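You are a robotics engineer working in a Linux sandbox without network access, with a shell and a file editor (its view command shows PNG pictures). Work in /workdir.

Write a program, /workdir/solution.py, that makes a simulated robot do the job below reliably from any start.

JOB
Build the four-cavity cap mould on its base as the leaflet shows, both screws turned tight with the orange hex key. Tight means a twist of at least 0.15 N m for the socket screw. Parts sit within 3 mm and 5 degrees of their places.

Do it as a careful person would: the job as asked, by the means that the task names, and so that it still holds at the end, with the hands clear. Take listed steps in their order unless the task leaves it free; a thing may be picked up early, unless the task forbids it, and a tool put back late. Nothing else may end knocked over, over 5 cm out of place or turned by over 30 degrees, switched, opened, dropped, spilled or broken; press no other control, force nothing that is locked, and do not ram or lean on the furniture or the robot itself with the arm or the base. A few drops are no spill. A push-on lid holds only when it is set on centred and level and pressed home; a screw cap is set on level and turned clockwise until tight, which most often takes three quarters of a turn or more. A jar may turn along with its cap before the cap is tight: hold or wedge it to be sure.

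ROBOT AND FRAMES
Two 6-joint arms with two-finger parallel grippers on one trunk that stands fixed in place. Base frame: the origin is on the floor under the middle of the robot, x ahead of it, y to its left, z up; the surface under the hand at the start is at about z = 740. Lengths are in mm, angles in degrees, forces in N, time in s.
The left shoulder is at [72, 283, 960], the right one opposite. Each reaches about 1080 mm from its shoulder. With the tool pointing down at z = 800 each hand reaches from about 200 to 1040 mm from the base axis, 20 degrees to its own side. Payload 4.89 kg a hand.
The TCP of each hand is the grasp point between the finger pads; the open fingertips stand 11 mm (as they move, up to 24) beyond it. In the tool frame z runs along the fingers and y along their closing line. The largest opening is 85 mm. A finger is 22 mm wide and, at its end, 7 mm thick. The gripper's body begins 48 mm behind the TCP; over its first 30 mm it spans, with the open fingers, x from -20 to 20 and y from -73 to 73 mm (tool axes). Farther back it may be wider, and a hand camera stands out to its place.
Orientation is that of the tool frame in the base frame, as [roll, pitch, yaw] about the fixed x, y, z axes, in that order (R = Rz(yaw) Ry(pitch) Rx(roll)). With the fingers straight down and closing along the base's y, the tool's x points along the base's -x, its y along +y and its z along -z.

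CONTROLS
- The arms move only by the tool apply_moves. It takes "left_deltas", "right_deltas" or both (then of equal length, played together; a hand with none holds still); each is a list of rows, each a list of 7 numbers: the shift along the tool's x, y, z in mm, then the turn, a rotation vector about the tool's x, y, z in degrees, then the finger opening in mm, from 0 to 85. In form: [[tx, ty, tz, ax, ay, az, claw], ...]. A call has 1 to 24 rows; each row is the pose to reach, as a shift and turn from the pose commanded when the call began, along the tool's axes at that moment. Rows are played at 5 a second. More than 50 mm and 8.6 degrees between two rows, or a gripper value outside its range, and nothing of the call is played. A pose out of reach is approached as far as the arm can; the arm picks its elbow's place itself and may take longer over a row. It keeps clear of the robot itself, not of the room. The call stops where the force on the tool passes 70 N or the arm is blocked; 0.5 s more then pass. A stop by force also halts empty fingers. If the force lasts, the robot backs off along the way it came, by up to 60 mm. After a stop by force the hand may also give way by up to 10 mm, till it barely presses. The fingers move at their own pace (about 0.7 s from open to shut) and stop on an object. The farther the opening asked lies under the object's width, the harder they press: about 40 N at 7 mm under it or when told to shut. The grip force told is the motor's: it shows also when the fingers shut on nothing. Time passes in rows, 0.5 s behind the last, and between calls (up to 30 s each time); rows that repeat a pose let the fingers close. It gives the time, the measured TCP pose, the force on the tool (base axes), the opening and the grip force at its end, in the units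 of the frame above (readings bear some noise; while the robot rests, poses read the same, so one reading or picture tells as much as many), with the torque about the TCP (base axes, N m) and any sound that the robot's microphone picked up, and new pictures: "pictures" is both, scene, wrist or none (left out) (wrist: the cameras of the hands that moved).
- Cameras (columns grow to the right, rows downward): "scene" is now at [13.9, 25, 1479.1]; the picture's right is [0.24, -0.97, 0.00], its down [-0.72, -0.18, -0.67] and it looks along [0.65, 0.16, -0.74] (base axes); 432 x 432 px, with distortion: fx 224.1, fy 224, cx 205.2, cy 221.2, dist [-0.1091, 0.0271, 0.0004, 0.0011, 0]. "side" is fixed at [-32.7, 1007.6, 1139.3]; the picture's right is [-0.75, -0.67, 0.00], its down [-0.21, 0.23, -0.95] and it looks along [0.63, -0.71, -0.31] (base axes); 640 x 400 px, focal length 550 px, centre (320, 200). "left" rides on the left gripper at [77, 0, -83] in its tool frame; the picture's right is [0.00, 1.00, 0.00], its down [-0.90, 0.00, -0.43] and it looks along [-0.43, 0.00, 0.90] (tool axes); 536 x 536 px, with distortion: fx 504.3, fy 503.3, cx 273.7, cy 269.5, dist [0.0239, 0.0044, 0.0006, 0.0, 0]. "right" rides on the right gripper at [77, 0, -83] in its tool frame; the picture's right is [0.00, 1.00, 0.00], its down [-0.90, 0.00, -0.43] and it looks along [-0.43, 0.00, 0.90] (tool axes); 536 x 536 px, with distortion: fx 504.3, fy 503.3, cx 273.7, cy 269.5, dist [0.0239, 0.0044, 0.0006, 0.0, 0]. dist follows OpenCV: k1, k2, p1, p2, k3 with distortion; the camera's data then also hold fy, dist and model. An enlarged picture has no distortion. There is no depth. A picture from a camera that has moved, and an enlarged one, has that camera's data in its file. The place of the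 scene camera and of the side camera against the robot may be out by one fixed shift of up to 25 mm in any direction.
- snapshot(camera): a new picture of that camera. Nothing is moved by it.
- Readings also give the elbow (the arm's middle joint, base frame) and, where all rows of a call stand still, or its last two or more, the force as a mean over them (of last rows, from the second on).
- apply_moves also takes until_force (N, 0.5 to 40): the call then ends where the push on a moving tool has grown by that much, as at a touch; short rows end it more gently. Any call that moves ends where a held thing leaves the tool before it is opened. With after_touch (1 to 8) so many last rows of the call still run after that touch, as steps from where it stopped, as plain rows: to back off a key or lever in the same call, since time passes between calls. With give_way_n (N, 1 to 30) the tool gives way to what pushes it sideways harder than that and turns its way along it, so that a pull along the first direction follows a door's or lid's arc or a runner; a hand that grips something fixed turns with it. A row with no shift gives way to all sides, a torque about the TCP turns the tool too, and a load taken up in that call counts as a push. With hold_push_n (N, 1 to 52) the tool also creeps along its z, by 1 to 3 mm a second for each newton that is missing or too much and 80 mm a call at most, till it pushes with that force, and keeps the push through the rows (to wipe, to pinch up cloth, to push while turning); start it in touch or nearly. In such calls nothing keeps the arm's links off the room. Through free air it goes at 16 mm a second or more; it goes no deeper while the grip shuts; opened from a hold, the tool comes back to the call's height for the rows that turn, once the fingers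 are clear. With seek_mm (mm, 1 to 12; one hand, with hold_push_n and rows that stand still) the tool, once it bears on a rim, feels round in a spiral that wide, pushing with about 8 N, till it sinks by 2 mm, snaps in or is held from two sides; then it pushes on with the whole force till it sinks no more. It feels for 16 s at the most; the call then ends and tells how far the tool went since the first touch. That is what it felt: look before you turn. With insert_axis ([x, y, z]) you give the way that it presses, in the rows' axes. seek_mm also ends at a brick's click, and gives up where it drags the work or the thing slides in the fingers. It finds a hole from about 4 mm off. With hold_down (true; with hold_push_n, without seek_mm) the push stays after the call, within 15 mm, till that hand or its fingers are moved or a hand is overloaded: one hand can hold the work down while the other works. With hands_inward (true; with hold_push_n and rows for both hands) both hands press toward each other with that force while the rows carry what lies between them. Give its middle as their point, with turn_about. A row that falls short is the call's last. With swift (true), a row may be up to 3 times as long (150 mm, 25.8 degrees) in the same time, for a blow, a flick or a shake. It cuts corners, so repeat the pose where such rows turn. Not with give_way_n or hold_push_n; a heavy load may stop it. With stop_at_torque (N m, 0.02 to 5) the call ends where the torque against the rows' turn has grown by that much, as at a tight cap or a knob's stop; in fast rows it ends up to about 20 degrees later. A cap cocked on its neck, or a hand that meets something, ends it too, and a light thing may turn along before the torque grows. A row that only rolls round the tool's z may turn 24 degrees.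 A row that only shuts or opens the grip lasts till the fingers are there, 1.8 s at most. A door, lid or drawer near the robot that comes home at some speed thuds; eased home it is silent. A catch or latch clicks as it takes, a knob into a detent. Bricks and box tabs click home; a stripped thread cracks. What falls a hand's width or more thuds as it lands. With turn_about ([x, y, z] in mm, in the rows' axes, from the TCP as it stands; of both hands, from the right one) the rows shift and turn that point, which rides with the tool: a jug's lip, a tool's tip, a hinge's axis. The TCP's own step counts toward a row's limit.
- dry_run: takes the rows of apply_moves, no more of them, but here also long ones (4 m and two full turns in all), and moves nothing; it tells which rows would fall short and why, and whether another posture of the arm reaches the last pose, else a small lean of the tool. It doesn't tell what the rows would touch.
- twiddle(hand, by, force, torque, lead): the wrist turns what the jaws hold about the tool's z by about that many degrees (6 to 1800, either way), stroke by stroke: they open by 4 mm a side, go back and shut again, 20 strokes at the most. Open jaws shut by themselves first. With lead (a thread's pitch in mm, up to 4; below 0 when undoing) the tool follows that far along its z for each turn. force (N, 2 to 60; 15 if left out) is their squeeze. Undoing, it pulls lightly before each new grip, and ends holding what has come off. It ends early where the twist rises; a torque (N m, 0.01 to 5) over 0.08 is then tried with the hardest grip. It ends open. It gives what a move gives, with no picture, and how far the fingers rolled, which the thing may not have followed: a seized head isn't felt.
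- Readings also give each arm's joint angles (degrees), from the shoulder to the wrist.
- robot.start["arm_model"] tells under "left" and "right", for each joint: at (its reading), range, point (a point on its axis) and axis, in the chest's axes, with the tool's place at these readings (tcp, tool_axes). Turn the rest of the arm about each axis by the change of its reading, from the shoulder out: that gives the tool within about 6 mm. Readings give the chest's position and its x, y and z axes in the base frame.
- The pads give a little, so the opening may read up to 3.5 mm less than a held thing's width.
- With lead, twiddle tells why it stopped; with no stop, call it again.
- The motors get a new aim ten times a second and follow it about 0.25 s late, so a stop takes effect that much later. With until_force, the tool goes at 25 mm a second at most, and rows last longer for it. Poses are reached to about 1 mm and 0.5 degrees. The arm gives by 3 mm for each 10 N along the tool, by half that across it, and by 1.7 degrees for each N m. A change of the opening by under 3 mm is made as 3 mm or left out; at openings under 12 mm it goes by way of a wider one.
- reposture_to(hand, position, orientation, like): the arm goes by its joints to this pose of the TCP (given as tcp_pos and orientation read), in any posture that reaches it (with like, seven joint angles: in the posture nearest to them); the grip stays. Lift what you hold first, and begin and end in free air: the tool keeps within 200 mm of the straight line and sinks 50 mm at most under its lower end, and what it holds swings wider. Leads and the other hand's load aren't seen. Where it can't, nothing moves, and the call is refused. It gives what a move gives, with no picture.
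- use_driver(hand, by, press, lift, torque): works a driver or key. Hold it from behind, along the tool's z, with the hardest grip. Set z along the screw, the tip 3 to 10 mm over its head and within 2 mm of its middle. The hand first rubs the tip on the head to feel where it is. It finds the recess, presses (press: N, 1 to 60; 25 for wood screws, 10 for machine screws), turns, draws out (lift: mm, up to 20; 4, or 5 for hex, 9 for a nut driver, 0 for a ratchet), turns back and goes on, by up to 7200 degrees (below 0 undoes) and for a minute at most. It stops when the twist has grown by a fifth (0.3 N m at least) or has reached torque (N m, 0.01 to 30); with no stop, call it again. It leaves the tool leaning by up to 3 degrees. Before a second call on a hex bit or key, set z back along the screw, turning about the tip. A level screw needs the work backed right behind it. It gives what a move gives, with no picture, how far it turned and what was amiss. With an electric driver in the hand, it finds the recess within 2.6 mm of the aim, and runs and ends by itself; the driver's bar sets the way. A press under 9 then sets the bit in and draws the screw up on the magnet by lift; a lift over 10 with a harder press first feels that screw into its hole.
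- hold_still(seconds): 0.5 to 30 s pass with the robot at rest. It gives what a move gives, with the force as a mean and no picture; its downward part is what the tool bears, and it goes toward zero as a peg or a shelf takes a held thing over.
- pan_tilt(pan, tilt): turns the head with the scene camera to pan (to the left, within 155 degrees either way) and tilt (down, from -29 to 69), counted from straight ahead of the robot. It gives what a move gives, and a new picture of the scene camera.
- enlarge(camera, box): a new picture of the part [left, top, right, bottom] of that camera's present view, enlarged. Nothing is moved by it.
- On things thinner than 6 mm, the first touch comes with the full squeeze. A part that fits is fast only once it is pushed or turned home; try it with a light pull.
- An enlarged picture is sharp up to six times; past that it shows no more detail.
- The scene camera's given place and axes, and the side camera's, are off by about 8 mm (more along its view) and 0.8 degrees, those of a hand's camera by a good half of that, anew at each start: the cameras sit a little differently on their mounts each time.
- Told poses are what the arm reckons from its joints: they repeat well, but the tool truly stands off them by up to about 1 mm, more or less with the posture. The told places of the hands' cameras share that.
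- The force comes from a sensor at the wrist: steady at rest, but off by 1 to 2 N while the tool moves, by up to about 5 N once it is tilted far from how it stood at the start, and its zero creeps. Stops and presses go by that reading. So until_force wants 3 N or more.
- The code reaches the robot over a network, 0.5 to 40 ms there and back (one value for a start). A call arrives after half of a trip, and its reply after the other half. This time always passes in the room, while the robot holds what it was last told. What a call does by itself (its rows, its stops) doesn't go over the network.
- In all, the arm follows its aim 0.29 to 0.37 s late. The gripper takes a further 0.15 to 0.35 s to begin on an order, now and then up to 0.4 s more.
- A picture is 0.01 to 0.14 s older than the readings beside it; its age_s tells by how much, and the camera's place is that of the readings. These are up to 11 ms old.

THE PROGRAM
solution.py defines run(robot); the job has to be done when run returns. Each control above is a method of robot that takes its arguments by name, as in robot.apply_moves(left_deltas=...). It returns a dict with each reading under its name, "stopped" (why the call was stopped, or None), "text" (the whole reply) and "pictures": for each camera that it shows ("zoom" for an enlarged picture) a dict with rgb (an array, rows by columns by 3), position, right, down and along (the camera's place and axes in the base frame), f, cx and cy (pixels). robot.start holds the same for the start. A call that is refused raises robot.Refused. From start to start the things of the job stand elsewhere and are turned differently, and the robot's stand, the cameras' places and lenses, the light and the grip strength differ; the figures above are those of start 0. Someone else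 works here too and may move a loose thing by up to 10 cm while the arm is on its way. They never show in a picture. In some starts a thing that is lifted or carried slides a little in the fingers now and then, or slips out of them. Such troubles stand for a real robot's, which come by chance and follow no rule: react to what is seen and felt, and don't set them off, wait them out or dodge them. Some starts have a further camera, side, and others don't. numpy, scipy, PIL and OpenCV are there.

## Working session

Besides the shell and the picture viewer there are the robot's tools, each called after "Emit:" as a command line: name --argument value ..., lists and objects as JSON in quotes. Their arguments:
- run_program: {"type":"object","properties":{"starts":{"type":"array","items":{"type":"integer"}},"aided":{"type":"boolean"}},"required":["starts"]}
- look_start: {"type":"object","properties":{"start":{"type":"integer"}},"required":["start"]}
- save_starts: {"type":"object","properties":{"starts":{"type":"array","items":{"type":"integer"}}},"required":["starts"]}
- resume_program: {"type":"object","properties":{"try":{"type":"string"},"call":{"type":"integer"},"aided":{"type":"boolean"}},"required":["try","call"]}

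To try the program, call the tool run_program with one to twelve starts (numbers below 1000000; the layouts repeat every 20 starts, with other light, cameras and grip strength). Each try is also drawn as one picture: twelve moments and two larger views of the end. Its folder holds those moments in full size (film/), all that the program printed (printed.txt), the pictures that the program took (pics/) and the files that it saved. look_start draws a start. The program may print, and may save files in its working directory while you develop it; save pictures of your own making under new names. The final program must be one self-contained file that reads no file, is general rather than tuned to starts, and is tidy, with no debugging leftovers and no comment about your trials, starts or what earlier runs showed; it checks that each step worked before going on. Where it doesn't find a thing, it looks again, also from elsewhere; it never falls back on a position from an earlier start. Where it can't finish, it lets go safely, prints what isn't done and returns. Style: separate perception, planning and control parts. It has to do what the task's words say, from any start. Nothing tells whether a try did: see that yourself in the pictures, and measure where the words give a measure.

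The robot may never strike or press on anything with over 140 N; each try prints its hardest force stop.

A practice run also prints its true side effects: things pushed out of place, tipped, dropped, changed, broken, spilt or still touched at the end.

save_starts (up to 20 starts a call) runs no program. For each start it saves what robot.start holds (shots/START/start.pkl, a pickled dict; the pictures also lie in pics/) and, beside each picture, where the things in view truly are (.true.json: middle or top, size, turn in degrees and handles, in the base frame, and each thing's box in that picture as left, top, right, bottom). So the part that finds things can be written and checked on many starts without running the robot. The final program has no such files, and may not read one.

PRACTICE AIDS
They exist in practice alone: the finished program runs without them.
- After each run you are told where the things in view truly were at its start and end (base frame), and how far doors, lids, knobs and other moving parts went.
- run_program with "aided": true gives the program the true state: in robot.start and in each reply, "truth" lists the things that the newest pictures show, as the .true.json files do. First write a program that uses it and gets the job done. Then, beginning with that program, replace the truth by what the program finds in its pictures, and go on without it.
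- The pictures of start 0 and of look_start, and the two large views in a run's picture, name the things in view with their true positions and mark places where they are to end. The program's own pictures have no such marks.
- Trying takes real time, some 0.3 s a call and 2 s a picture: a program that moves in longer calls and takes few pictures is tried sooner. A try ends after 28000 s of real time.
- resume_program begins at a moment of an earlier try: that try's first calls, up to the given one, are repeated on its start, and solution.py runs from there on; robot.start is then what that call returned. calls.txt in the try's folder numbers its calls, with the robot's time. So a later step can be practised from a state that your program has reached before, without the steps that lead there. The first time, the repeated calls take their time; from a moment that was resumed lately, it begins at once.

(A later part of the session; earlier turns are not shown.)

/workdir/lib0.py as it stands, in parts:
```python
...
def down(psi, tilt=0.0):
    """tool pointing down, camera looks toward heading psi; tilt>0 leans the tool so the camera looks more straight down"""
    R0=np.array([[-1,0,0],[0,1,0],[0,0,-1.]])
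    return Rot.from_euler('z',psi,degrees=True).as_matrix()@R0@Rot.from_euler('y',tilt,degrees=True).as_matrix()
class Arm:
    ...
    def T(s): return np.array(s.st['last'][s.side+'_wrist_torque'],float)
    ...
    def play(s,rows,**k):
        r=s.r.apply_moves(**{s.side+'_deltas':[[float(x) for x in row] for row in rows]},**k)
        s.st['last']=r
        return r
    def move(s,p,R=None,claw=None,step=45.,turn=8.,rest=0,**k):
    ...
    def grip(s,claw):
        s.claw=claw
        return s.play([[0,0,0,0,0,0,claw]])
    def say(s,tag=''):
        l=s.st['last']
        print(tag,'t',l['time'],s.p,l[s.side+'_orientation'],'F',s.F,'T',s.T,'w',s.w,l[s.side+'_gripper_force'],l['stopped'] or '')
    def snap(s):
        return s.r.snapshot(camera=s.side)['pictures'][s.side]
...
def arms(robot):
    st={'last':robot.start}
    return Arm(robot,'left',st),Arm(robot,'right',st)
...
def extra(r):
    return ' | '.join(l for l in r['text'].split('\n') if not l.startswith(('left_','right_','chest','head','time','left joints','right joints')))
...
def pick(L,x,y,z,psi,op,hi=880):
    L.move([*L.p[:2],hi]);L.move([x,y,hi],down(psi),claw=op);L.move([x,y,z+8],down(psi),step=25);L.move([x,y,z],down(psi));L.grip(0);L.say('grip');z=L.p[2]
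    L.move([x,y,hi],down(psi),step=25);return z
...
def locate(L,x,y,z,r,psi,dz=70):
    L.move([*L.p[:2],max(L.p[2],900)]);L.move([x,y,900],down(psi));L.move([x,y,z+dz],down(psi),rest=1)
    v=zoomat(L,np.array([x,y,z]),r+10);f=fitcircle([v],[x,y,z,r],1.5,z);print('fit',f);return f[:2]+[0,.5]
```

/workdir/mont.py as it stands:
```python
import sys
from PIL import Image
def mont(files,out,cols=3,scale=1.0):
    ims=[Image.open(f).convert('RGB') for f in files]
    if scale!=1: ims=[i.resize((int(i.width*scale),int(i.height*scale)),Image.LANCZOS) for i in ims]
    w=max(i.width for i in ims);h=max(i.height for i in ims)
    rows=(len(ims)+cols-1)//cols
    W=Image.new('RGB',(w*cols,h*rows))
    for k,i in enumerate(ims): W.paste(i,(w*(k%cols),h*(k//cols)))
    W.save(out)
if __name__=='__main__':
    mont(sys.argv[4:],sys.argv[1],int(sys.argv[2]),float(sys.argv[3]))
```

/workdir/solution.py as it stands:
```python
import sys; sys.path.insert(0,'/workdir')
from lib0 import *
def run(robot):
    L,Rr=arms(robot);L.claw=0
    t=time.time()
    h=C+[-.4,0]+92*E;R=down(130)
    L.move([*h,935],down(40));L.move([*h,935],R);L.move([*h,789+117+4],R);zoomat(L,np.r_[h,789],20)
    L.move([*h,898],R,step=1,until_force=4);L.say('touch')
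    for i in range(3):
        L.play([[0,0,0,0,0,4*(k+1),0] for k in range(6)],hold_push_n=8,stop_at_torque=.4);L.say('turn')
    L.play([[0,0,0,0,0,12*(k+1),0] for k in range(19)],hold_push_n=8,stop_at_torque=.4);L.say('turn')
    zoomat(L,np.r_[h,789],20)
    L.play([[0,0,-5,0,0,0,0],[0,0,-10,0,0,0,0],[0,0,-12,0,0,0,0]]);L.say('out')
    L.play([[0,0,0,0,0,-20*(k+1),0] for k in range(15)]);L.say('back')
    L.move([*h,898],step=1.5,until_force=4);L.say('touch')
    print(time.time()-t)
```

Emit:
resume_program --try "010_start1" --call 156 --aided true

```text
start 1: the program ran to its end; ended at 371 s after 18 calls; force stops 0; side effects: cm key is still touched; picture: runs/011_start1/film.png
truly, at the start (base frame, mm): mould base middle [453.0, 212.0, 752.0], turned -90.0 degrees; core retainer plate middle [269.0, 523.0, 746.0], turned 97.0 degrees; stripper plate middle [394.0, 550.0, 746.0], turned -88.0 degrees; cavity plate middle [629.0, 508.0, 753.0], turned -165.0 degrees; core middle [293.0, 287.0, 764.0], turned 48.0 degrees; stripper ring middle [566.0, 224.0, 746.0], turned -103.0 degrees; core middle [306.0, -164.0, 764.0], turned -10.0 degrees; stripper ring middle [267.0, 177.0, 746.0], turned 39.0 degrees; core middle [374.0, 29.0, 764.0], turned 84.0 degrees; stripper ring middle [337.0, 98.0, 746.0], turned -6.0 degrees; core middle [588.0, -155.0, 764.0], turned 157.0 degrees; stripper ring middle [428.0, -66.0, 746.0], turned -27.0 degrees; guide pillar middle [516.0, -31.0, 783.0], turned -93.0 degrees; guide bush middle [272.0, -116.0, 756.0], turned 71.0 degrees; guide pillar middle [514.0, -71.0, 783.0], turned -93.0 degrees; guide bush middle [227.0, -194.0, 756.0], turned 86.0 degrees
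truly, at the end (base frame, mm): mould base middle [453.0, 212.0, 752.0], turned -90.0 degrees; core retainer plate middle [453.0, 212.0, 771.0], turned 90.0 degrees; stripper plate middle [394.0, 550.0, 746.0], turned -88.0 degrees; cavity plate middle [629.0, 508.0, 753.0], turned -165.0 degrees; core middle [453.0, 233.0, 783.0], turned 137.0 degrees; stripper ring middle [566.0, 224.0, 746.0], turned -103.0 degrees; core middle [453.0, 191.0, 783.0], turned 79.0 degrees; stripper ring middle [267.0, 177.0, 746.0], turned 39.0 degrees; core middle [454.0, 275.0, 783.0], turned 173.0 degrees; stripper ring middle [337.0, 98.0, 746.0], turned -6.0 degrees; core middle [452.0, 149.0, 783.0], turned -115.0 degrees; stripper ring middle [428.0, -66.0, 746.0], turned -27.0 degrees; guide pillar middle [516.0, -31.0, 783.0], turned -93.0 degrees; guide bush middle [272.0, -116.0, 756.0], turned 71.0 degrees; guide pillar middle [514.0, -71.0, 783.0], turned -93.0 degrees; guide bush middle [227.0, -194.0, 756.0], turned 86.0 degrees
touch t 351.5 [448.1 166.  931.1] [-177.7, -0.7, -13.3] F [ 0.   0.  -0.4] T [0.01 0.01 0.01] w 18.1 left hand out of reach, approached as far as the arm can: row 4 (row 4: joint 6 at its end (1 is at the shoulder); short by 3.0 mm and 1.0 degrees)
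turn t 352.4 [448.6 163.7 930.7] [-177.3, -0.4, -13.3] F [ 0.5  0.6 -0.3] T [-0.07  0.09  0.02] w 18.1 left hand out of reach, approached as far as the arm can: row 1 (row 1: joint 6 at its end (1 is at the shoulder); short by 0.0 mm and 3.0 degrees)
turn t 353.2 [448.  162.4 930.5] [-177.3, -0.4, -13.3] F [ 0.1  1.3 -0.3] T [-0.17  0.04  0.01] w 18.1 left hand out of reach, approached as far as the arm can: row 1 (row 1: joint 6 at its end (1 is at the shoulder); short by 0.0 mm and 4.0 degrees)
turn t 354.0 [447.5 161.3 930.5] [-177.3, -0.4, -13.8] F [ 0.   0.8 -0.7] T [-0.09  0.04  0.01] w 18.1 left hand out of reach, approached as far as the arm can: row 1 (row 1: joint 6 at its end (1 is at the shoulder); short by 0.0 mm and 4.0 degrees)
turn t 354.9 [447.5 161.3 930.5] [-177.3, -0.4, -13.8] F [-0.1  0.9 -0.6] T [-0.11  0.01  0.01] w 18.1 left hand out of reach, approached as far as the arm can: row 1 (row 1: joint 6 at its end (1 is at the shoulder); short by 0.0 mm and 12.0 degrees)
out t 357.0 [446.9 160.9 942.3] [-177.4, -0.4, -13.8] F [ 1.   0.3 -0.9] T [-0.03  0.14  0.  ] w 18.1 
back t 361.5 [447.1 161.5 942. ] [-178.2, 2.0, -74.3] F [ 0.1  0.7 -0.4] T [-0.09  0.03  0.01] w 17.6 
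touch t 371.2 [449.7 219.  924.1] [-178.2, 2.0, -74.4] F [-0.2  0.3  0.3] T [ 0.01 -0.01  0.01] w 17.6 stopped in row 19 (left hand): touch
51.43276929855347
```

```bash
cd /workdir && sed -i 's/L.move(\[\*h,935\],down(40));/L.move([*h,935],down(-30));/' solution.py
```

```text
(no output)
```

Emit:
resume_program --try "010_start1" --call 156 --aided true

```text
start 1: the program ran to its end; ended at 370 s after 13 calls; force stops 0; side effects: cm key is still touched; picture: runs/012_start1/film.png
truly, at the start (base frame, mm): mould base middle [453.0, 212.0, 752.0], turned -90.0 degrees; core retainer plate middle [269.0, 523.0, 746.0], turned 97.0 degrees; stripper plate middle [394.0, 550.0, 746.0], turned -88.0 degrees; cavity plate middle [629.0, 508.0, 753.0], turned -165.0 degrees; core middle [293.0, 287.0, 764.0], turned 48.0 degrees; stripper ring middle [566.0, 224.0, 746.0], turned -103.0 degrees; core middle [306.0, -164.0, 764.0], turned -10.0 degrees; stripper ring middle [267.0, 177.0, 746.0], turned 39.0 degrees; core middle [374.0, 29.0, 764.0], turned 84.0 degrees; stripper ring middle [337.0, 98.0, 746.0], turned -6.0 degrees; core middle [588.0, -155.0, 764.0], turned 157.0 degrees; stripper ring middle [428.0, -66.0, 746.0], turned -27.0 degrees; guide pillar middle [516.0, -31.0, 783.0], turned -93.0 degrees; guide bush middle [272.0, -116.0, 756.0], turned 71.0 degrees; guide pillar middle [514.0, -71.0, 783.0], turned -93.0 degrees; guide bush middle [227.0, -194.0, 756.0], turned 86.0 degrees
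truly, at the end (base frame, mm): mould base middle [453.0, 212.0, 752.0], turned -90.0 degrees; core retainer plate middle [453.0, 212.0, 771.0], turned 90.0 degrees; stripper plate middle [394.0, 550.0, 746.0], turned -88.0 degrees; cavity plate middle [629.0, 508.0, 753.0], turned -165.0 degrees; core middle [453.0, 233.0, 783.0], turned 137.0 degrees; stripper ring middle [566.0, 224.0, 746.0], turned -103.0 degrees; core middle [453.0, 191.0, 783.0], turned 79.0 degrees; stripper ring middle [267.0, 177.0, 746.0], turned 39.0 degrees; core middle [454.0, 275.0, 783.0], turned 173.0 degrees; stripper ring middle [337.0, 98.0, 746.0], turned -6.0 degrees; core middle [452.0, 149.0, 783.0], turned -115.0 degrees; stripper ring middle [428.0, -66.0, 746.0], turned -27.0 degrees; guide pillar middle [516.0, -31.0, 783.0], turned -93.0 degrees; guide bush middle [272.0, -116.0, 756.0], turned 71.0 degrees; guide pillar middle [514.0, -71.0, 783.0], turned -93.0 degrees; guide bush middle [227.0, -194.0, 756.0], turned 86.0 degrees
touch t 352.3 [454.7 302.6 905.5] [-179.9, 0.2, -49.8] F [0.5 1.3 0.3] T [-0.13  0.08  0.02] w 18.1 stopped in row 7 (left hand): touch
turn t 354.1 [454.8 303.  905.4] [179.8, 0.0, -74.0] F [-0.6  0.6  8.3] T [-0.01  0.26  0.01] w 18.1 
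turn t 356.0 [455.  302.5 905.4] [179.5, 0.1, -98.0] F [-1.7  0.2  7.7] T [-0.14  0.3   0.01] w 18.1 
turn t 357.8 [453.9 302.5 905.4] [179.8, 0.1, -122.0] F [-1.9  0.5  8.4] T [-0.16  0.32  0.  ] w 18.1 
turn t 362.5 [454.3 304.  901. ] [179.9, -0.2, 9.6] F [-0.4  1.1  4.3] T [-0.09  0.07  0.03] w 18.1 
out t 363.8 [454.2 304.1 910.2] [179.9, -0.2, 9.9] F [ 0.3  0.3 -0.6] T [-0.03  0.05  0.  ] w 18.1 
back t 367.4 [454.8 303.2 910.2] [180.0, 0.1, -50.2] F [ 0.4  0.3 -0.7] T [-0.02  0.07  0.  ] w 17.6 
touch t 369.9 [454.7 302.9 901. ] [-180.0, 0.1, -49.9] F [0.3 0.6 1.1] T [-0.09  0.04  0.02] w 17.6 stopped in row 9 (left hand): touch
59.09945583343506
```

```bash
cd /workdir && tail -1 runs/012_start1/calls.txt; cat > solution.py <<'EOF'
import sys; sys.path.insert(0,'/workdir')
from lib0 import *
def put2(L,p,z0,z1,R,push=15):
    L.move([*p,L.p[2]],R,step=30,turn=6);L.move([*p,z0+4],R,step=25)
    L.move([*p,z1-3],R,step=2.5,until_force=6);L.say(' touch %.1f'%z1)
    if L.p[2]>z0-3:
        L.play([[0,0,0,0,0,0,L.claw]]*4,hold_push_n=push,seek_mm=4);L.say(' seek')
    L.play([[0,0,0,0,0,0,L.claw]]*6,hold_push_n=push);L.say(' push')
def run(robot):
    L,Rr=arms(robot);L.claw=0
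    h=C+[-.4,0]+92*E
    for i in range(6):
        r=L.play([[0,0,0,0,0,12.5*(k+1),0] for k in range(24)],hold_push_n=8,stop_at_torque=.4);L.say('turn')
        if r['stopped'] or abs(L.T[2])>.2:break
        L.play([[0,0,-5,0,0,0,0],[0,0,-10,0,0,0,0],[0,0,-12,0,0,0,0]])
        L.play([[0,0,0,0,0,-20*(k+1),0] for k in range(15)])
        L.move([*h,893],step=2,until_force=4);L.say('touch')
    for i in range(3):
        L.play([[0,0,0,0,0,1,0]]*2);L.say('more')
        if abs(L.T[2])>.5:break
    L.play([[0,0,0,0,0,-1.5,0]]*2);L.say('relax')
    L.move([*L.p[:2],935],step=5);L.say('out')
    L.move([480,0,935],down(0));L.move([506.6,-223.6,935],down(-3))
    put2(L,[506.6,-223.6],891,862,down(-3),4);L.grip(40);L.move([*L.p[:2],940])
    for (x,y),s in [((516,-31.5),117),((514,-71.5),-117)]:
        p=locate(L,x,y,822.5,4.75,0)
        z=pick(L,*p,822,0,35,hi=900)
        put2(L,C+[-.4,0]+s*E,z+32,z,RB);L.grip(35)
    z=pick(L,394.1,550.4,761.7,92,74,hi=900)
    put2(L,C+[-.4,0],z+82,z+37,RB);L.snap();L.grip(72);L.move([*L.p[:2],900])
EOF
```

```text
169 369.9 s apply_moves
```

Emit:
resume_program --try "012_start1" --call 169 --aided true

```text
start 1: the program ran to its end; ended at 532 s after 72 calls; force stops 0; side effects: none; picture: runs/013_start1/film.png
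truly, at the start (base frame, mm): mould base middle [453.0, 212.0, 752.0], turned -90.0 degrees; core retainer plate middle [269.0, 523.0, 746.0], turned 97.0 degrees; stripper plate middle [394.0, 550.0, 746.0], turned -88.0 degrees; cavity plate middle [629.0, 508.0, 753.0], turned -165.0 degrees; core middle [293.0, 287.0, 764.0], turned 48.0 degrees; stripper ring middle [566.0, 224.0, 746.0], turned -103.0 degrees; core middle [306.0, -164.0, 764.0], turned -10.0 degrees; stripper ring middle [267.0, 177.0, 746.0], turned 39.0 degrees; core middle [374.0, 29.0, 764.0], turned 84.0 degrees; stripper ring middle [337.0, 98.0, 746.0], turned -6.0 degrees; core middle [588.0, -155.0, 764.0], turned 157.0 degrees; stripper ring middle [428.0, -66.0, 746.0], turned -27.0 degrees; guide pillar middle [516.0, -31.0, 783.0], turned -93.0 degrees; guide bush middle [272.0, -116.0, 756.0], turned 71.0 degrees; guide pillar middle [514.0, -71.0, 783.0], turned -93.0 degrees; guide bush middle [227.0, -194.0, 756.0], turned 86.0 degrees
truly, at the end (base frame, mm): mould base middle [453.0, 212.0, 752.0], turned -90.0 degrees; core retainer plate middle [453.0, 212.0, 771.0], turned 90.0 degrees; stripper plate middle [453.0, 212.0, 783.0], turned -91.0 degrees; cavity plate middle [629.0, 508.0, 753.0], turned -165.0 degrees; core middle [453.0, 233.0, 783.0], turned 137.0 degrees; stripper ring middle [566.0, 224.0, 746.0], turned -103.0 degrees; core middle [453.0, 191.0, 783.0], turned 79.0 degrees; stripper ring middle [267.0, 177.0, 746.0], turned 39.0 degrees; core middle [454.0, 275.0, 783.0], turned 173.0 degrees; stripper ring middle [337.0, 98.0, 746.0], turned -6.0 degrees; core middle [453.0, 149.0, 783.0], turned -114.0 degrees; stripper ring middle [428.0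, -66.0, 746.0], turned -27.0 degrees; guide pillar middle [454.0, 329.0, 784.0], turned -5.0 degrees; guide bush middle [272.0, -116.0, 756.0], turned 71.0 degrees; guide pillar middle [452.0, 95.0, 784.0], turned -4.0 degrees; guide bush middle [227.0, -194.0, 756.0], turned 86.0 degrees
] F [-1.9  0.2  5.5] T [-0.06  0.02  0.3 ] w 18.1 
relax t 416.4 [454.6 303.6 896.8] [-180.0, 0.0, 8.5] F [-0.7  0.6  5.3] T [-0.1   0.12  0.02] w 18.1 
out t 418.6 [453.8 303.7 932. ] [-180.0, -0.1, 8.5] F [ 0.2  0.8 -0.7] T [-0.1   0.04  0.  ] w 18.1 
 touch 862.0 t 433.0 [ 506.6 -222.9  862.1] [-179.9, -0.1, 177.1] F [-0.2  0.3  1.4] T [ 0.   -0.01  0.02] w 17.6 stopped in row 15 (left hand): touch
 push t 434.8 [ 506.7 -223.   862.1] [-179.9, -0.1, 177.1] F [-0.2  0.4  3.2] T [-0.02  0.    0.02] w 17.6 
fit [516.03 -32.01 822.5    4.76   0.01]
grip t 446.4 [516.8 -31.2 821.8] [-179.8, 0.0, -179.6] F [0.3 0.5 1. ] T [-0.07  0.04  0.02] w 11.9 
 touch 821.8 t 454.0 [456.1 328.  853.7] [-179.7, -0.2, -90.7] F [0.4 0.1 0.5] T [-0.01  0.02  0.02] w 11.9 stopped in row 4 (left hand): touch
 seek t 469.1 [454.4 331.1 821.2] [-179.9, -0.4, -91.3] F [0.1 0.4 2. ] T [0.02 0.08 0.02] w 11.9 the left tool went since the first touch: [-1.7, 3.3, -32.6] | stopped in row 4 (left hand): it sank and bears again, or is held from two sides; the commanded pose is now the measured one
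 push t 470.9 [454.5 331.1 821.1] [-179.9, -0.4, -91.3] F [-2.7  0.  14.2] T [0.02 0.17 0.01] w 11.9 
fit [514.1  -72.08 822.5    4.77   0.02]
grip t 483.8 [514.8 -71.4 821.8] [-179.9, -0.2, 179.8] F [0.4 0.5 0.6] T [-0.09  0.08  0.02] w 11.9 
 touch 821.8 t 491.3 [452.2  94.  853.7] [-179.8, -0.1, -90.4] F [0.5 0.2 1. ] T [-0.04  0.03  0.02] w 11.9 stopped in row 4 (left hand): touch
 seek t 500.4 [453.   96.7 821.5] [179.4, -0.9, -90.4] F [-0.4  1.1  1.3] T [-0.12  0.03  0.01] w 11.9 the left tool went since the first touch: [0.7, 2.7, -32.3] | stopped in row 4 (left hand): it sank and bears again, or is held from two sides; the commanded pose is now the measured one
 push t 502.2 [453.1  96.5 821.3] [179.4, -0.8, -90.4] F [-2.8  2.  13.4] T [0.02 0.09 0.01] w 11.9 
grip t 512.8 [393.5 551.1 761.6] [180.0, 0.0, -88.0] F [-1.1  1.2  0.5] T [-0.43 -0.16 -0.04] w 55.9 
 touch 798.6 t 520.5 [453.7 211.7 843.5] [179.7, 0.0, -90.5] F [-0.3  0.8 -2.3] T [-0.02 -0.03  0.02] w 55.9 stopped in row 4 (left hand): touch
 seek t 527.4 [453.6 212.3 798.7] [-180.0, 0.0, -90.5] F [-0.9  0.5 -1.2] T [-0.29  0.03 -0.06] w 55.9 the left tool went since the first touch: [-0.2, 0.8, -44.7] | stopped in row 4 (left hand): it sank and bears again, or is held from two sides; the commanded pose is now the measured one
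 push t 529.2 [453.6 212.3 798.7] [-180.0, 0.0, -90.5] F [-4.  1. 12.] T [0.24 0.09 0.35] w 55.9
```

```bash
cd /workdir && head -16 runs/013_start1/printed.txt | cut -c1-220; tail -1 runs/013_start1/calls.txt
```

```text
turn t 375.4 [454.4 303.5 899.8] [-179.9, -0.2, 9.9] F [-1.1  0.2  7.1] T [ 0.02  0.14 -0.02] w 17.6 
touch t 382.1 [454.2 303.1 900.1] [-180.0, 0.0, -49.9] F [-0.6 -0.6  1.3] T [-0.18  0.06  0.02] w 17.6 stopped in row 7 (left hand): touch
turn t 387.6 [454.5 303.7 898.8] [-179.9, -0.1, 10.2] F [-1.   0.5  8.4] T [-0.14  0.2   0.03] w 17.6 
touch t 394.5 [454.5 302.9 898.8] [-179.9, 0.1, -50.2] F [0.2 0.5 0.9] T [-0.14 -0.01  0.03] w 17.6 stopped in row 8 (left hand): touch
turn t 400.0 [454.4 303.8 897.7] [180.0, 0.0, 10.0] F [-1.6  0.5  8.6] T [-0.06  0.09  0.02] w 17.6 
touch t 406.8 [454.5 303.5 897.7] [179.9, -0.1, -50.3] F [-0.2  0.2  1. ] T [-0.09 -0.01  0.02] w 17.6 stopped in row 7 (left hand): touch
turn t 412.3 [454.7 303.4 896.9] [-179.9, 0.0, 10.5] F [-1.4  0.9  8.5] T [-0.21  0.13  0.26] w 17.6 
more t 413.3 [454.7 303.5 896.9] [-179.9, 0.0, 9.2] F [-1.4  0.6  5.7] T [-0.1   0.07  0.25] w 18.1 
more t 414.3 [454.6 303.5 896.9] [-180.0, 0.0, 8.6] F [-1.6  0.2  5.5] T [-0.04  0.05  0.25] w 18.1 
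more t 415.4 [454.5 303.6 896.8] [-180.0, -0.1, 7.5] F [-1.9  0.2  5.5] T [-0.06  0.02  0.3 ] w 18.1 
relax t 416.4 [454.6 303.6 896.8] [-180.0, 0.0, 8.5] F [-0.7  0.6  5.3] T [-0.1   0.12  0.02] w 18.1 
out t 418.6 [453.8 303.7 932. ] [-180.0, -0.1, 8.5] F [ 0.2  0.8 -0.7] T [-0.1   0.04  0.  ] w 18.1 
 touch 862.0 t 433.0 [ 506.6 -222.9  862.1] [-179.9, -0.1, 177.1] F [-0.2  0.3  1.4] T [ 0.   -0.01  0.02] w 17.6 stopped in row 15 (left hand): touch
 push t 434.8 [ 506.7 -223.   862.1] [-179.9, -0.1, 177.1] F [-0.2  0.4  3.2] T [-0.02  0.    0.02] w 17.6 
fit [516.03 -32.01 822.5    4.76   0.01]
grip t 446.4 [516.8 -31.2 821.8] [-179.8, 0.0, -179.6] F [0.3 0.5 1. ] T [-0.07  0.04  0.02] w 11.9 
241 532.1 s apply_moves
```

```bash
cd /workdir
cat > solution.py <<'EOF'
import sys; sys.path.insert(0,'/workdir')
from lib0 import *
def put2(L,p,z0,z1,R,push=15):
    L.move([*p,L.p[2]],R,step=30,turn=6);L.move([*p,z0+4],R,step=25);L.snap()
    L.move([*p,z1-3],R,step=2.5,until_force=6);L.say(' touch %.1f %.1f'%(z0,z1))
    if L.p[2]>z1+4:
        L.play([[0,0,0,0,0,0,L.claw]]*4,hold_push_n=push,seek_mm=3);print(' seek',L.p,L.st['last']['time'],(L.st['last']['stopped'] or '')[30:50])
    L.play([[0,0,0,0,0,0,L.claw]]*6,hold_push_n=push);print(' push',L.p)
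def run(robot):
    L,Rr=arms(robot);L.claw=50
    C=np.array([453.5,212.1])
    for (x,y),s in [((566,224),63),((267,177),21),((337,98),-21),((428,-66),-63)]:
        z=pick(L,x,y,770,90,50,hi=880)
        put2(L,C+s*E,z+67,z+43,RB);L.grip(48)
    L.move([*C,880]);L.snap()
    z=pick(L,628.9,508.6,764,15.3,74,hi=900);L.say()
    put2(L,C,z+82,z+49,RB);L.snap();L.grip(72);L.move([*L.p[:2],900])
EOF
```

```text
(no output)
```

Emit:
resume_program --try "013_start1" --call 241 --aided true

```text
start 1: the program ran to its end; ended at 667 s after 66 calls; force stops 0; side effects: none; picture: runs/014_start1/film.png
truly, at the start (base frame, mm): mould base middle [453.0, 212.0, 752.0], turned -90.0 degrees; core retainer plate middle [269.0, 523.0, 746.0], turned 97.0 degrees; stripper plate middle [394.0, 550.0, 746.0], turned -88.0 degrees; cavity plate middle [629.0, 508.0, 753.0], turned -165.0 degrees; core middle [293.0, 287.0, 764.0], turned 48.0 degrees; stripper ring middle [566.0, 224.0, 746.0], turned -103.0 degrees; core middle [306.0, -164.0, 764.0], turned -10.0 degrees; stripper ring middle [267.0, 177.0, 746.0], turned 39.0 degrees; core middle [374.0, 29.0, 764.0], turned 84.0 degrees; stripper ring middle [337.0, 98.0, 746.0], turned -6.0 degrees; core middle [588.0, -155.0, 764.0], turned 157.0 degrees; stripper ring middle [428.0, -66.0, 746.0], turned -27.0 degrees; guide pillar middle [516.0, -31.0, 783.0], turned -93.0 degrees; guide bush middle [272.0, -116.0, 756.0], turned 71.0 degrees; guide pillar middle [514.0, -71.0, 783.0], turned -93.0 degrees; guide bush middle [227.0, -194.0, 756.0], turned 86.0 degrees
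truly, at the end (base frame, mm): mould base middle [453.0, 212.0, 752.0], turned -90.0 degrees; core retainer plate middle [453.0, 212.0, 771.0], turned 90.0 degrees; stripper plate middle [453.0, 212.0, 783.0], turned -91.0 degrees; cavity plate middle [452.0, 211.0, 802.0], turned -91.0 degrees; core middle [453.0, 233.0, 783.0], turned 138.0 degrees; stripper ring middle [453.0, 274.0, 791.0], turned -101.0 degrees; core middle [452.0, 191.0, 783.0], turned 79.0 degrees; stripper ring middle [453.0, 232.0, 791.0], turned 35.0 degrees; core middle [453.0, 275.0, 783.0], turned 171.0 degrees; stripper ring middle [452.0, 190.0, 791.0], turned -8.0 degrees; core middle [452.0, 149.0, 783.0], turned -115.0 degrees; stripper ring middle [410.0, 14.0, 746.0], turned -22.0 degrees; guide pillar middle [454.0, 329.0, 783.0], turned -6.0 degrees; guide bush middle [272.0, -116.0, 756.0], turned 71.0 degrees; guide pillar middle [452.0, 95.0, 783.0], turned -4.0 degrees; guide bush middle [227.0, -194.0, 756.0], turned 86.0 degrees
grip t 541.0 [565.2 223.7 769.8] [180.0, 0.0, -90.0] F [-0.2  0.9  0.1] T [-0.1  -0.02  0.01] w 32.1 
 touch 836.8 812.8 t 548.7 [454.1 275.2 814.9] [-179.9, -0.1, -90.5] F [-0.4 -0.5  0.6] T [-0.07 -0.01  0.03] w 32.1 stopped in row 13 (left hand): touch
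 push [454.2 275.2 814.8]
grip t 559.4 [267.6 177.4 770.2] [179.9, -0.1, -90.1] F [-0.2  0.2  0.2] T [ 0.   -0.01  0.02] w 32.4 
 touch 837.2 813.2 t 567.2 [454.  232.9 815.5] [179.7, 0.1, -90.7] F [ 0.1  0.8 -0.1] T [-0.12  0.02  0.03] w 32.4 stopped in row 13 (left hand): touch
 push [454.1 232.9 815.4]
grip t 578.2 [337.5  98.  770.3] [-179.9, 0.2, -90.1] F [-0.3  0.8  0.2] T [-0.11 -0.01  0.02] w 32.7 
 touch 837.3 813.3 t 585.8 [453.4 191.1 815.1] [179.7, -0.4, -90.2] F [0.1 0.4 0.9] T [-0.05 -0.01  0.02] w 32.7 stopped in row 13 (left hand): touch
 push [453.5 191.1 815. ]
grip t 596.7 [427.4 -65.8 769.8] [-179.8, 0.0, -89.7] F [0.  0.5 0.7] T [-0.07  0.03  0.02] w 0.0 
 touch 836.8 812.8 t 603.5 [452.6 149.  831.9] [-179.7, 0.1, -90.7] F [0.6 0.1 1. ] T [-0.03  0.05  0.03] w 0.0 stopped in row 7 (left hand): touch
 seek [453.2 151.9 831.6] 620.7 
 push [453.3 151.7 831.5]
grip t 634.2 [628.9 508.  763.8] [179.7, 0.1, -164.5] F [-1.  -0.4  1.1] T [ 0.22 -0.09 -0.04] w 55.9 
 t 636.0 [628.9 509.1 899.9] [-179.8, 0.0, -165.0] F [ 0.6  1.  -9.3] T [-0.13  0.11  0.01] w 55.9 
 touch 845.8 812.8 t 644.1 [453.4 212.7 819.4] [180.0, 0.0, -90.6] F [-0.4  1.  -7.9] T [-0.15 -0.01  0.02] w 55.9 stopped in row 15 (left hand): touch
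 seek [452.3 210.8 812.8] 661.8 
 push [452.4 210.7 812.7]
```

```bash
cd /workdir && tail -1 runs/014_start1/calls.txt
python3 - <<'EOF'
s=open('/workdir/solution.py').read()
s=s[:s.index('def run')]+'''def run(robot):
    L,Rr=arms(robot);L.claw=50
    C=np.array([453.0,211.6])
    for (x,y),s in [((272,-116),117),((227,-194),-117)]:
        z=pick(L,x,y,786,-30,42,hi=900)
        put2(L,C+s*E,z+82,z+55,RB);L.grip(48)
    z=pick(L,508.8,-182.3,800,-93,40,hi=920)
    put2(L,C,z+58,z+41,down(-90.6));L.grip(48)
    z=pick(L,270.4,-10.8,763,-20,68,hi=900)
    put2(L,C,z+89,z+75,RB);L.grip(68);L.move([*L.p[:2],950]);L.snap()
'''
open('/workdir/solution.py','w').write(s)
EOF
```

```text
307 667.1 s apply_moves
```

Emit:
resume_program --try "014_start1" --call 307 --aided true

```text
start 1: the program ran to its end; ended at 760 s after 55 calls; force stops 0; side effects: none; picture: runs/015_start1/film.png
truly, at the start (base frame, mm): mould base middle [453.0, 212.0, 752.0], turned -90.0 degrees; core retainer plate middle [269.0, 523.0, 746.0], turned 97.0 degrees; stripper plate middle [394.0, 550.0, 746.0], turned -88.0 degrees; cavity plate middle [629.0, 508.0, 753.0], turned -165.0 degrees; core middle [293.0, 287.0, 764.0], turned 48.0 degrees; stripper ring middle [566.0, 224.0, 746.0], turned -103.0 degrees; core middle [306.0, -164.0, 764.0], turned -10.0 degrees; stripper ring middle [267.0, 177.0, 746.0], turned 39.0 degrees; core middle [374.0, 29.0, 764.0], turned 84.0 degrees; stripper ring middle [337.0, 98.0, 746.0], turned -6.0 degrees; core middle [588.0, -155.0, 764.0], turned 157.0 degrees; stripper ring middle [428.0, -66.0, 746.0], turned -27.0 degrees; guide pillar middle [516.0, -31.0, 783.0], turned -93.0 degrees; guide bush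 middle [272.0, -116.0, 756.0], turned 71.0 degrees; guide pillar middle [514.0, -71.0, 783.0], turned -93.0 degrees; guide bush middle [227.0, -194.0, 756.0], turned 86.0 degrees
truly, at the end (base frame, mm): mould base middle [453.0, 212.0, 752.0], turned -90.0 degrees; core retainer plate middle [453.0, 212.0, 771.0], turned 90.0 degrees; stripper plate middle [453.0, 212.0, 783.0], turned -90.0 degrees; cavity plate middle [453.0, 212.0, 802.0], turned -90.0 degrees; core middle [453.0, 233.0, 783.0], turned 138.0 degrees; stripper ring middle [453.0, 275.0, 791.0], turned -100.0 degrees; core middle [453.0, 191.0, 783.0], turned 79.0 degrees; stripper ring middle [453.0, 233.0, 791.0], turned 35.0 degrees; core middle [453.0, 275.0, 783.0], turned 170.0 degrees; stripper ring middle [453.0, 191.0, 791.0], turned -7.0 degrees; core middle [453.0, 149.0, 783.0], turned -115.0 degrees; stripper ring middle [410.0, 14.0, 746.0], turned -22.0 degrees; guide pillar middle [454.0, 329.0, 783.0], turned -6.0 degrees; guide bush middle [454.0, 329.0, 809.0], turned -169.0 degrees; guide bush middle [452.0, 87.0, 832.0], turned -164.0 degrees; sprue bush middle [509.0, -182.0, 775.0], turned -93.0 degrees
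grip t 676.7 [ 271.7 -116.   786. ] [179.9, 0.3, 150.2] F [-0.1  1.5  0.3] T [-0.15  0.02  0.01] w 24.3 
 touch 868.0 841.0 t 687.8 [454.6 328.6 839.3] [-179.9, 0.0, -90.5] F [ 0.8  0.7 -0.1] T [-0.11  0.11  0.02] w 24.3 stopped in row 14 (left hand): touch
 push [454.7 328.6 839.2]
grip t 700.6 [ 226.8 -194.6  785.4] [179.8, 0.0, 150.0] F [0.4 0.7 0. ] T [-0.06  0.07  0.02] w 24.3 
 touch 867.4 840.4 t 708.9 [452.8  94.8 867.6] [-179.8, 0.3, -90.7] F [0.3 0.  0.5] T [-0.12  0.06  0.01] w 24.3 stopped in row 4 (left hand): touch
 seek [452.9  92.  859.7] 712.2 it sank and bears ag
 push [453.3  92.  859.5]
grip t 722.2 [472.6   8.7 915.3] [179.1, -1.3, -35.7] F [-0.7  0.9  0.3] T [-0.12 -0.1   0.02] w 0.0 
 touch 973.3 956.3 t 731.0 [479.9  41.4 917.8] [176.2, -1.4, -31.5] F [-0.1  0.3  0.1] T [-0.03 -0.01  0.02] w 0.0 left hand out of reach, approached as far as the arm can: row 3 (row 3: joint 6 at its end (1 is at the shoulder); short by 3.0 mm and 4.0 degrees)
 push [479.7  38.9 885.2]
grip t 744.8 [270.1 -10.8 762.4] [-179.7, -0.1, 160.2] F [0.8 0.7 0.2] T [-0.1   0.11  0.02] w 49.7 
 touch 851.4 837.4 t 754.8 [453.1 211.5 837.5] [-179.8, 0.0, -90.3] F [0.3 0.4 0. ] T [-0.05  0.03  0.03] w 49.7 stopped in row 9 (left hand): touch
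 push [453.3 211.4 837.4]
```

```bash
cd /workdir && python3 mont.py tmp/a.png 5 0.7 $(ls runs/013_start1/pics/*.png | tail -1) $(ls runs/014_start1/pics/*.png | tail -7 | sed -n '2p;5p;6p') $(ls runs/015_start1/pics/*.png | tail -5)
```

```text
(no output)
```

View /workdir/tmp/a.png

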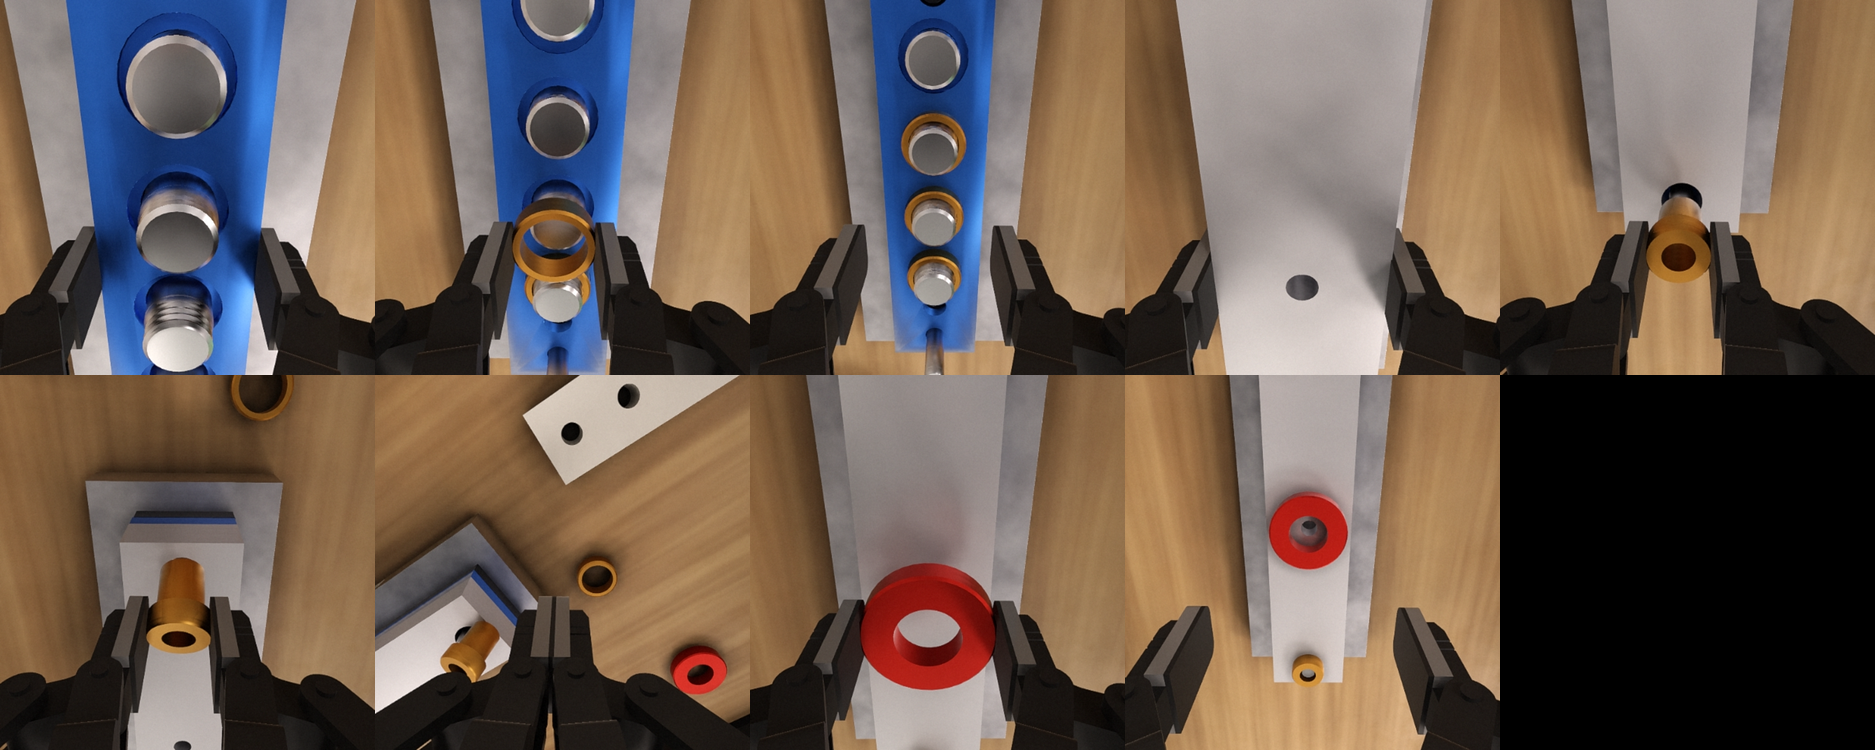

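```bash
cd /workdir
mkdir -p src && cat > src/10_geometry.py <<'EOF'
"""Builds the four-cavity cap mould on its base, in the order of the leaflet.

Parts of this file: geometry, the kit, perception, planning, control, skills, the job.
Lengths are in mm and angles in degrees; a pose is a 4 x 4 matrix in the base frame.
"""
from dataclasses import dataclass
from itertools import product

import cv2
import numpy as np
from scipy.optimize import least_squares
from scipy.spatial.transform import Rotation

# ======================================================================================
# Geometry
# ======================================================================================

UP = np.array([0.0, 0.0, 1.0])


def shift(x=0.0, y=0.0, z=0.0):
    pose = np.eye(4)
    pose[:3, 3] = x, y, z
    return pose


def turn(x=0.0, y=0.0, z=0.0):
    """The pose turned by a rotation vector."""
    pose = np.eye(4)
    pose[:3, :3] = cv2.Rodrigues(np.radians([x, y, z]))[0]
    return pose


def motion(step):
    """The pose for six numbers: a shift and a rotation vector."""
    return shift(*step[:3]) @ turn(*step[3:])


def turn_of(pose):
    return Rotation.from_matrix(pose[:3, :3]).as_rotvec(degrees=True)


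def step_of(pose):
    return np.r_[pose[:3, 3], turn_of(pose)]


def inverse(pose):
    return np.linalg.inv(pose)


def apply(pose, points):
    return np.asarray(points, float) @ pose[:3, :3].T + pose[:3, 3]


def length(vectors):
    return np.linalg.norm(vectors, axis=-1)


def unit(vectors):
    return vectors / np.maximum(length(vectors), 1e-9)[..., None]


def wrap(angle):
    return (angle + 180.0) % 360.0 - 180.0


def bearing(vector):
    return np.degrees(np.arctan2(vector[1], vector[0]))


def angle_between(a, b):
    return np.degrees(np.arctan2(length(np.cross(a, b)), a @ b))


def swing(a, b):
    """The shortest rotation vector that takes direction a to direction b."""
    return unit(np.cross(a, b)) * angle_between(a, b)


def level(position, yaw=0.0):
    return shift(*position) @ turn(z=yaw)


def tool_down(position, heading, tilt=0.0):
    """Fingers down, camera looking toward heading; a tilt of 25 makes it look straight down."""
    return level(position, heading) @ turn(y=180.0 + tilt)


def lean_and_heading(tool):
    """Splits a tool's orientation into its lean (a rotation vector) and its heading."""
    lean = swing(-UP, tool[:3, 2])
    return lean, bearing(-(turn(*-lean) @ tool)[:3, 0])


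def apart(a, b):
    """The level distance between two poses."""
    return length(a[:2, 3] - b[:2, 3])


EOF
cat > tmp/ik.py <<'EOF'
exec(open('/workdir/src/10_geometry.py').read())
@dataclass(frozen=True)
class Posture:
    side: str
    flipped: bool=False
    def solve(self, tool):
        out = 1.0 if self.side == "left" else -1.0
        root = np.array([60.0, 420.0*out, 960.0])
        wrist = tool[:3, 3] - 242.0 * tool[:3, 2] - root
        spread = length(wrist[:2])
        if spread < 150: return None
        azimuth = np.arctan2(wrist[1], wrist[0]) + out*np.arcsin(134.0 / spread)
        ahead = np.array([np.cos(azimuth), np.sin(azimuth), 0.0])
        across = np.cross(UP, ahead)
        sign = -1.0 if self.flipped else 1.0
        link = sign * unit(np.cross(tool[:3, 2], across))
        x, z = (wrist - 100.0*link) @ ahead, (wrist - 100.0*link)[2]
        c = (x*x + z*z - 425**2 - 392**2) / (2*425*392)
        if abs(c) >= 1: return None
        elbow = np.arccos(c)
        shoulder = np.arctan2(x, z) - np.arctan2(392*np.sin(elbow), 425 + 392*c)
        pitch = shoulder + elbow + np.arctan2(link[2], link @ ahead)
        yaw = sign*np.arccos(out*tool[:3, 2] @ across)
        roll = out*np.arctan2(link @ -tool[:3, 1], link @ -tool[:3, 0])
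        q = np.degrees([-out*azimuth, shoulder, 0, elbow, pitch, yaw, roll])
        q[4] = (q[4] + 76) % 360 - 76
        return q
np.set_printoptions(precision=1,suppress=True)
def P(p,o):
    T=shift(*p);T[:3,:3]=Rotation.from_euler('xyz',o,degrees=True).as_matrix();return T
print(Posture('left').solve(P([639.9, 336.0, 986.2],[180,0,180])),[-5.0, 14.4, 0.0, 97.1, 111.5, 90.0, -5.0])
print(Posture('right').solve(P([612.3, -184.3, 1089.5],[180,0,180])),[10.2, 13.0, 0.0, 83.2, 96.3, 90.0, 10.2])
print(Posture('left').solve(P([486.4, 212.1, 865.6],[179.9, -24.9, -179.8])),[7.8, 19.9, 0.0, 106.5, 101.7, 86.7, 7.3])
print(Posture('left',True).solve(P([379.8,480.5,900.3],[-179.8, 0.0, 96.8])),[-34.9, 11.4, 0.0, 115.4, -53.4, -90.1, 61.8])
print(Posture('right').solve(P([449.9, -449.7, 1079.9],[179.8, 0.2, 180.0])),[-24.6, -16.8, 0.0, 113.3, 96.6, 89.7, -24.6])
EOF
python3 tmp/ik.py
cat > solution.py <<'EOF'
import sys; sys.path.insert(0,'/workdir')
from lib0 import *
def run(robot):
    L,Rr=arms(robot);out=[];t=time.time()
    def aim(A,c,tilt,h=510):
        R=down(0,tilt)
        along=R@np.array([-.4325,0,.9017]); campos=R@np.array([77,0,-83.])
        A.move(np.array([*c,740])-along*h/-along[2]-campos,R,rest=1)
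        p=dict(A.snap());p['side']=A.side;p['tcp']=A.p;p['R']=A.R;p['q']=A.st['last'][A.side+'_joint angles'];out.append(p)
        if extra(A.st['last']):A.say()
    L.move([450,560,1140])
    for c,tl in [((620,-60),12),((330,-60),25),((360,-320),25),((620,-320),12)]: aim(Rr,c,tl)
    Rr.move([400,-600,1100],down(0))
    for c,tl in [((360,620),25),((620,600),12),((620,260),12),((330,260),25)]: aim(L,c,tl)
    pickle.dump(out,open('survey.pkl','wb'));print(t%10000,time.time()-t)
EOF
```

```text
[ -5.   14.4   0.   97.1 111.5  90.   -5. ] [-5.0, 14.4, 0.0, 97.1, 111.5, 90.0, -5.0]
[10.2 13.   0.  83.2 96.2 90.  10.2] [10.2, 13.0, 0.0, 83.2, 96.3, 90.0, 10.2]
[  7.8  20.    0.  106.4 101.7  93.3   7.3] [7.8, 19.9, 0.0, 106.5, 101.7, 86.7, 7.3]
[-34.9  11.3   0.  115.4 -53.4 -89.9  61.9] [-34.9, 11.4, 0.0, 115.4, -53.4, -90.1, 61.8]
[-24.6 -16.8   0.  113.4  96.7  90.3 -24.6] [-24.6, -16.8, 0.0, 113.3, 96.6, 89.7, -24.6]
```

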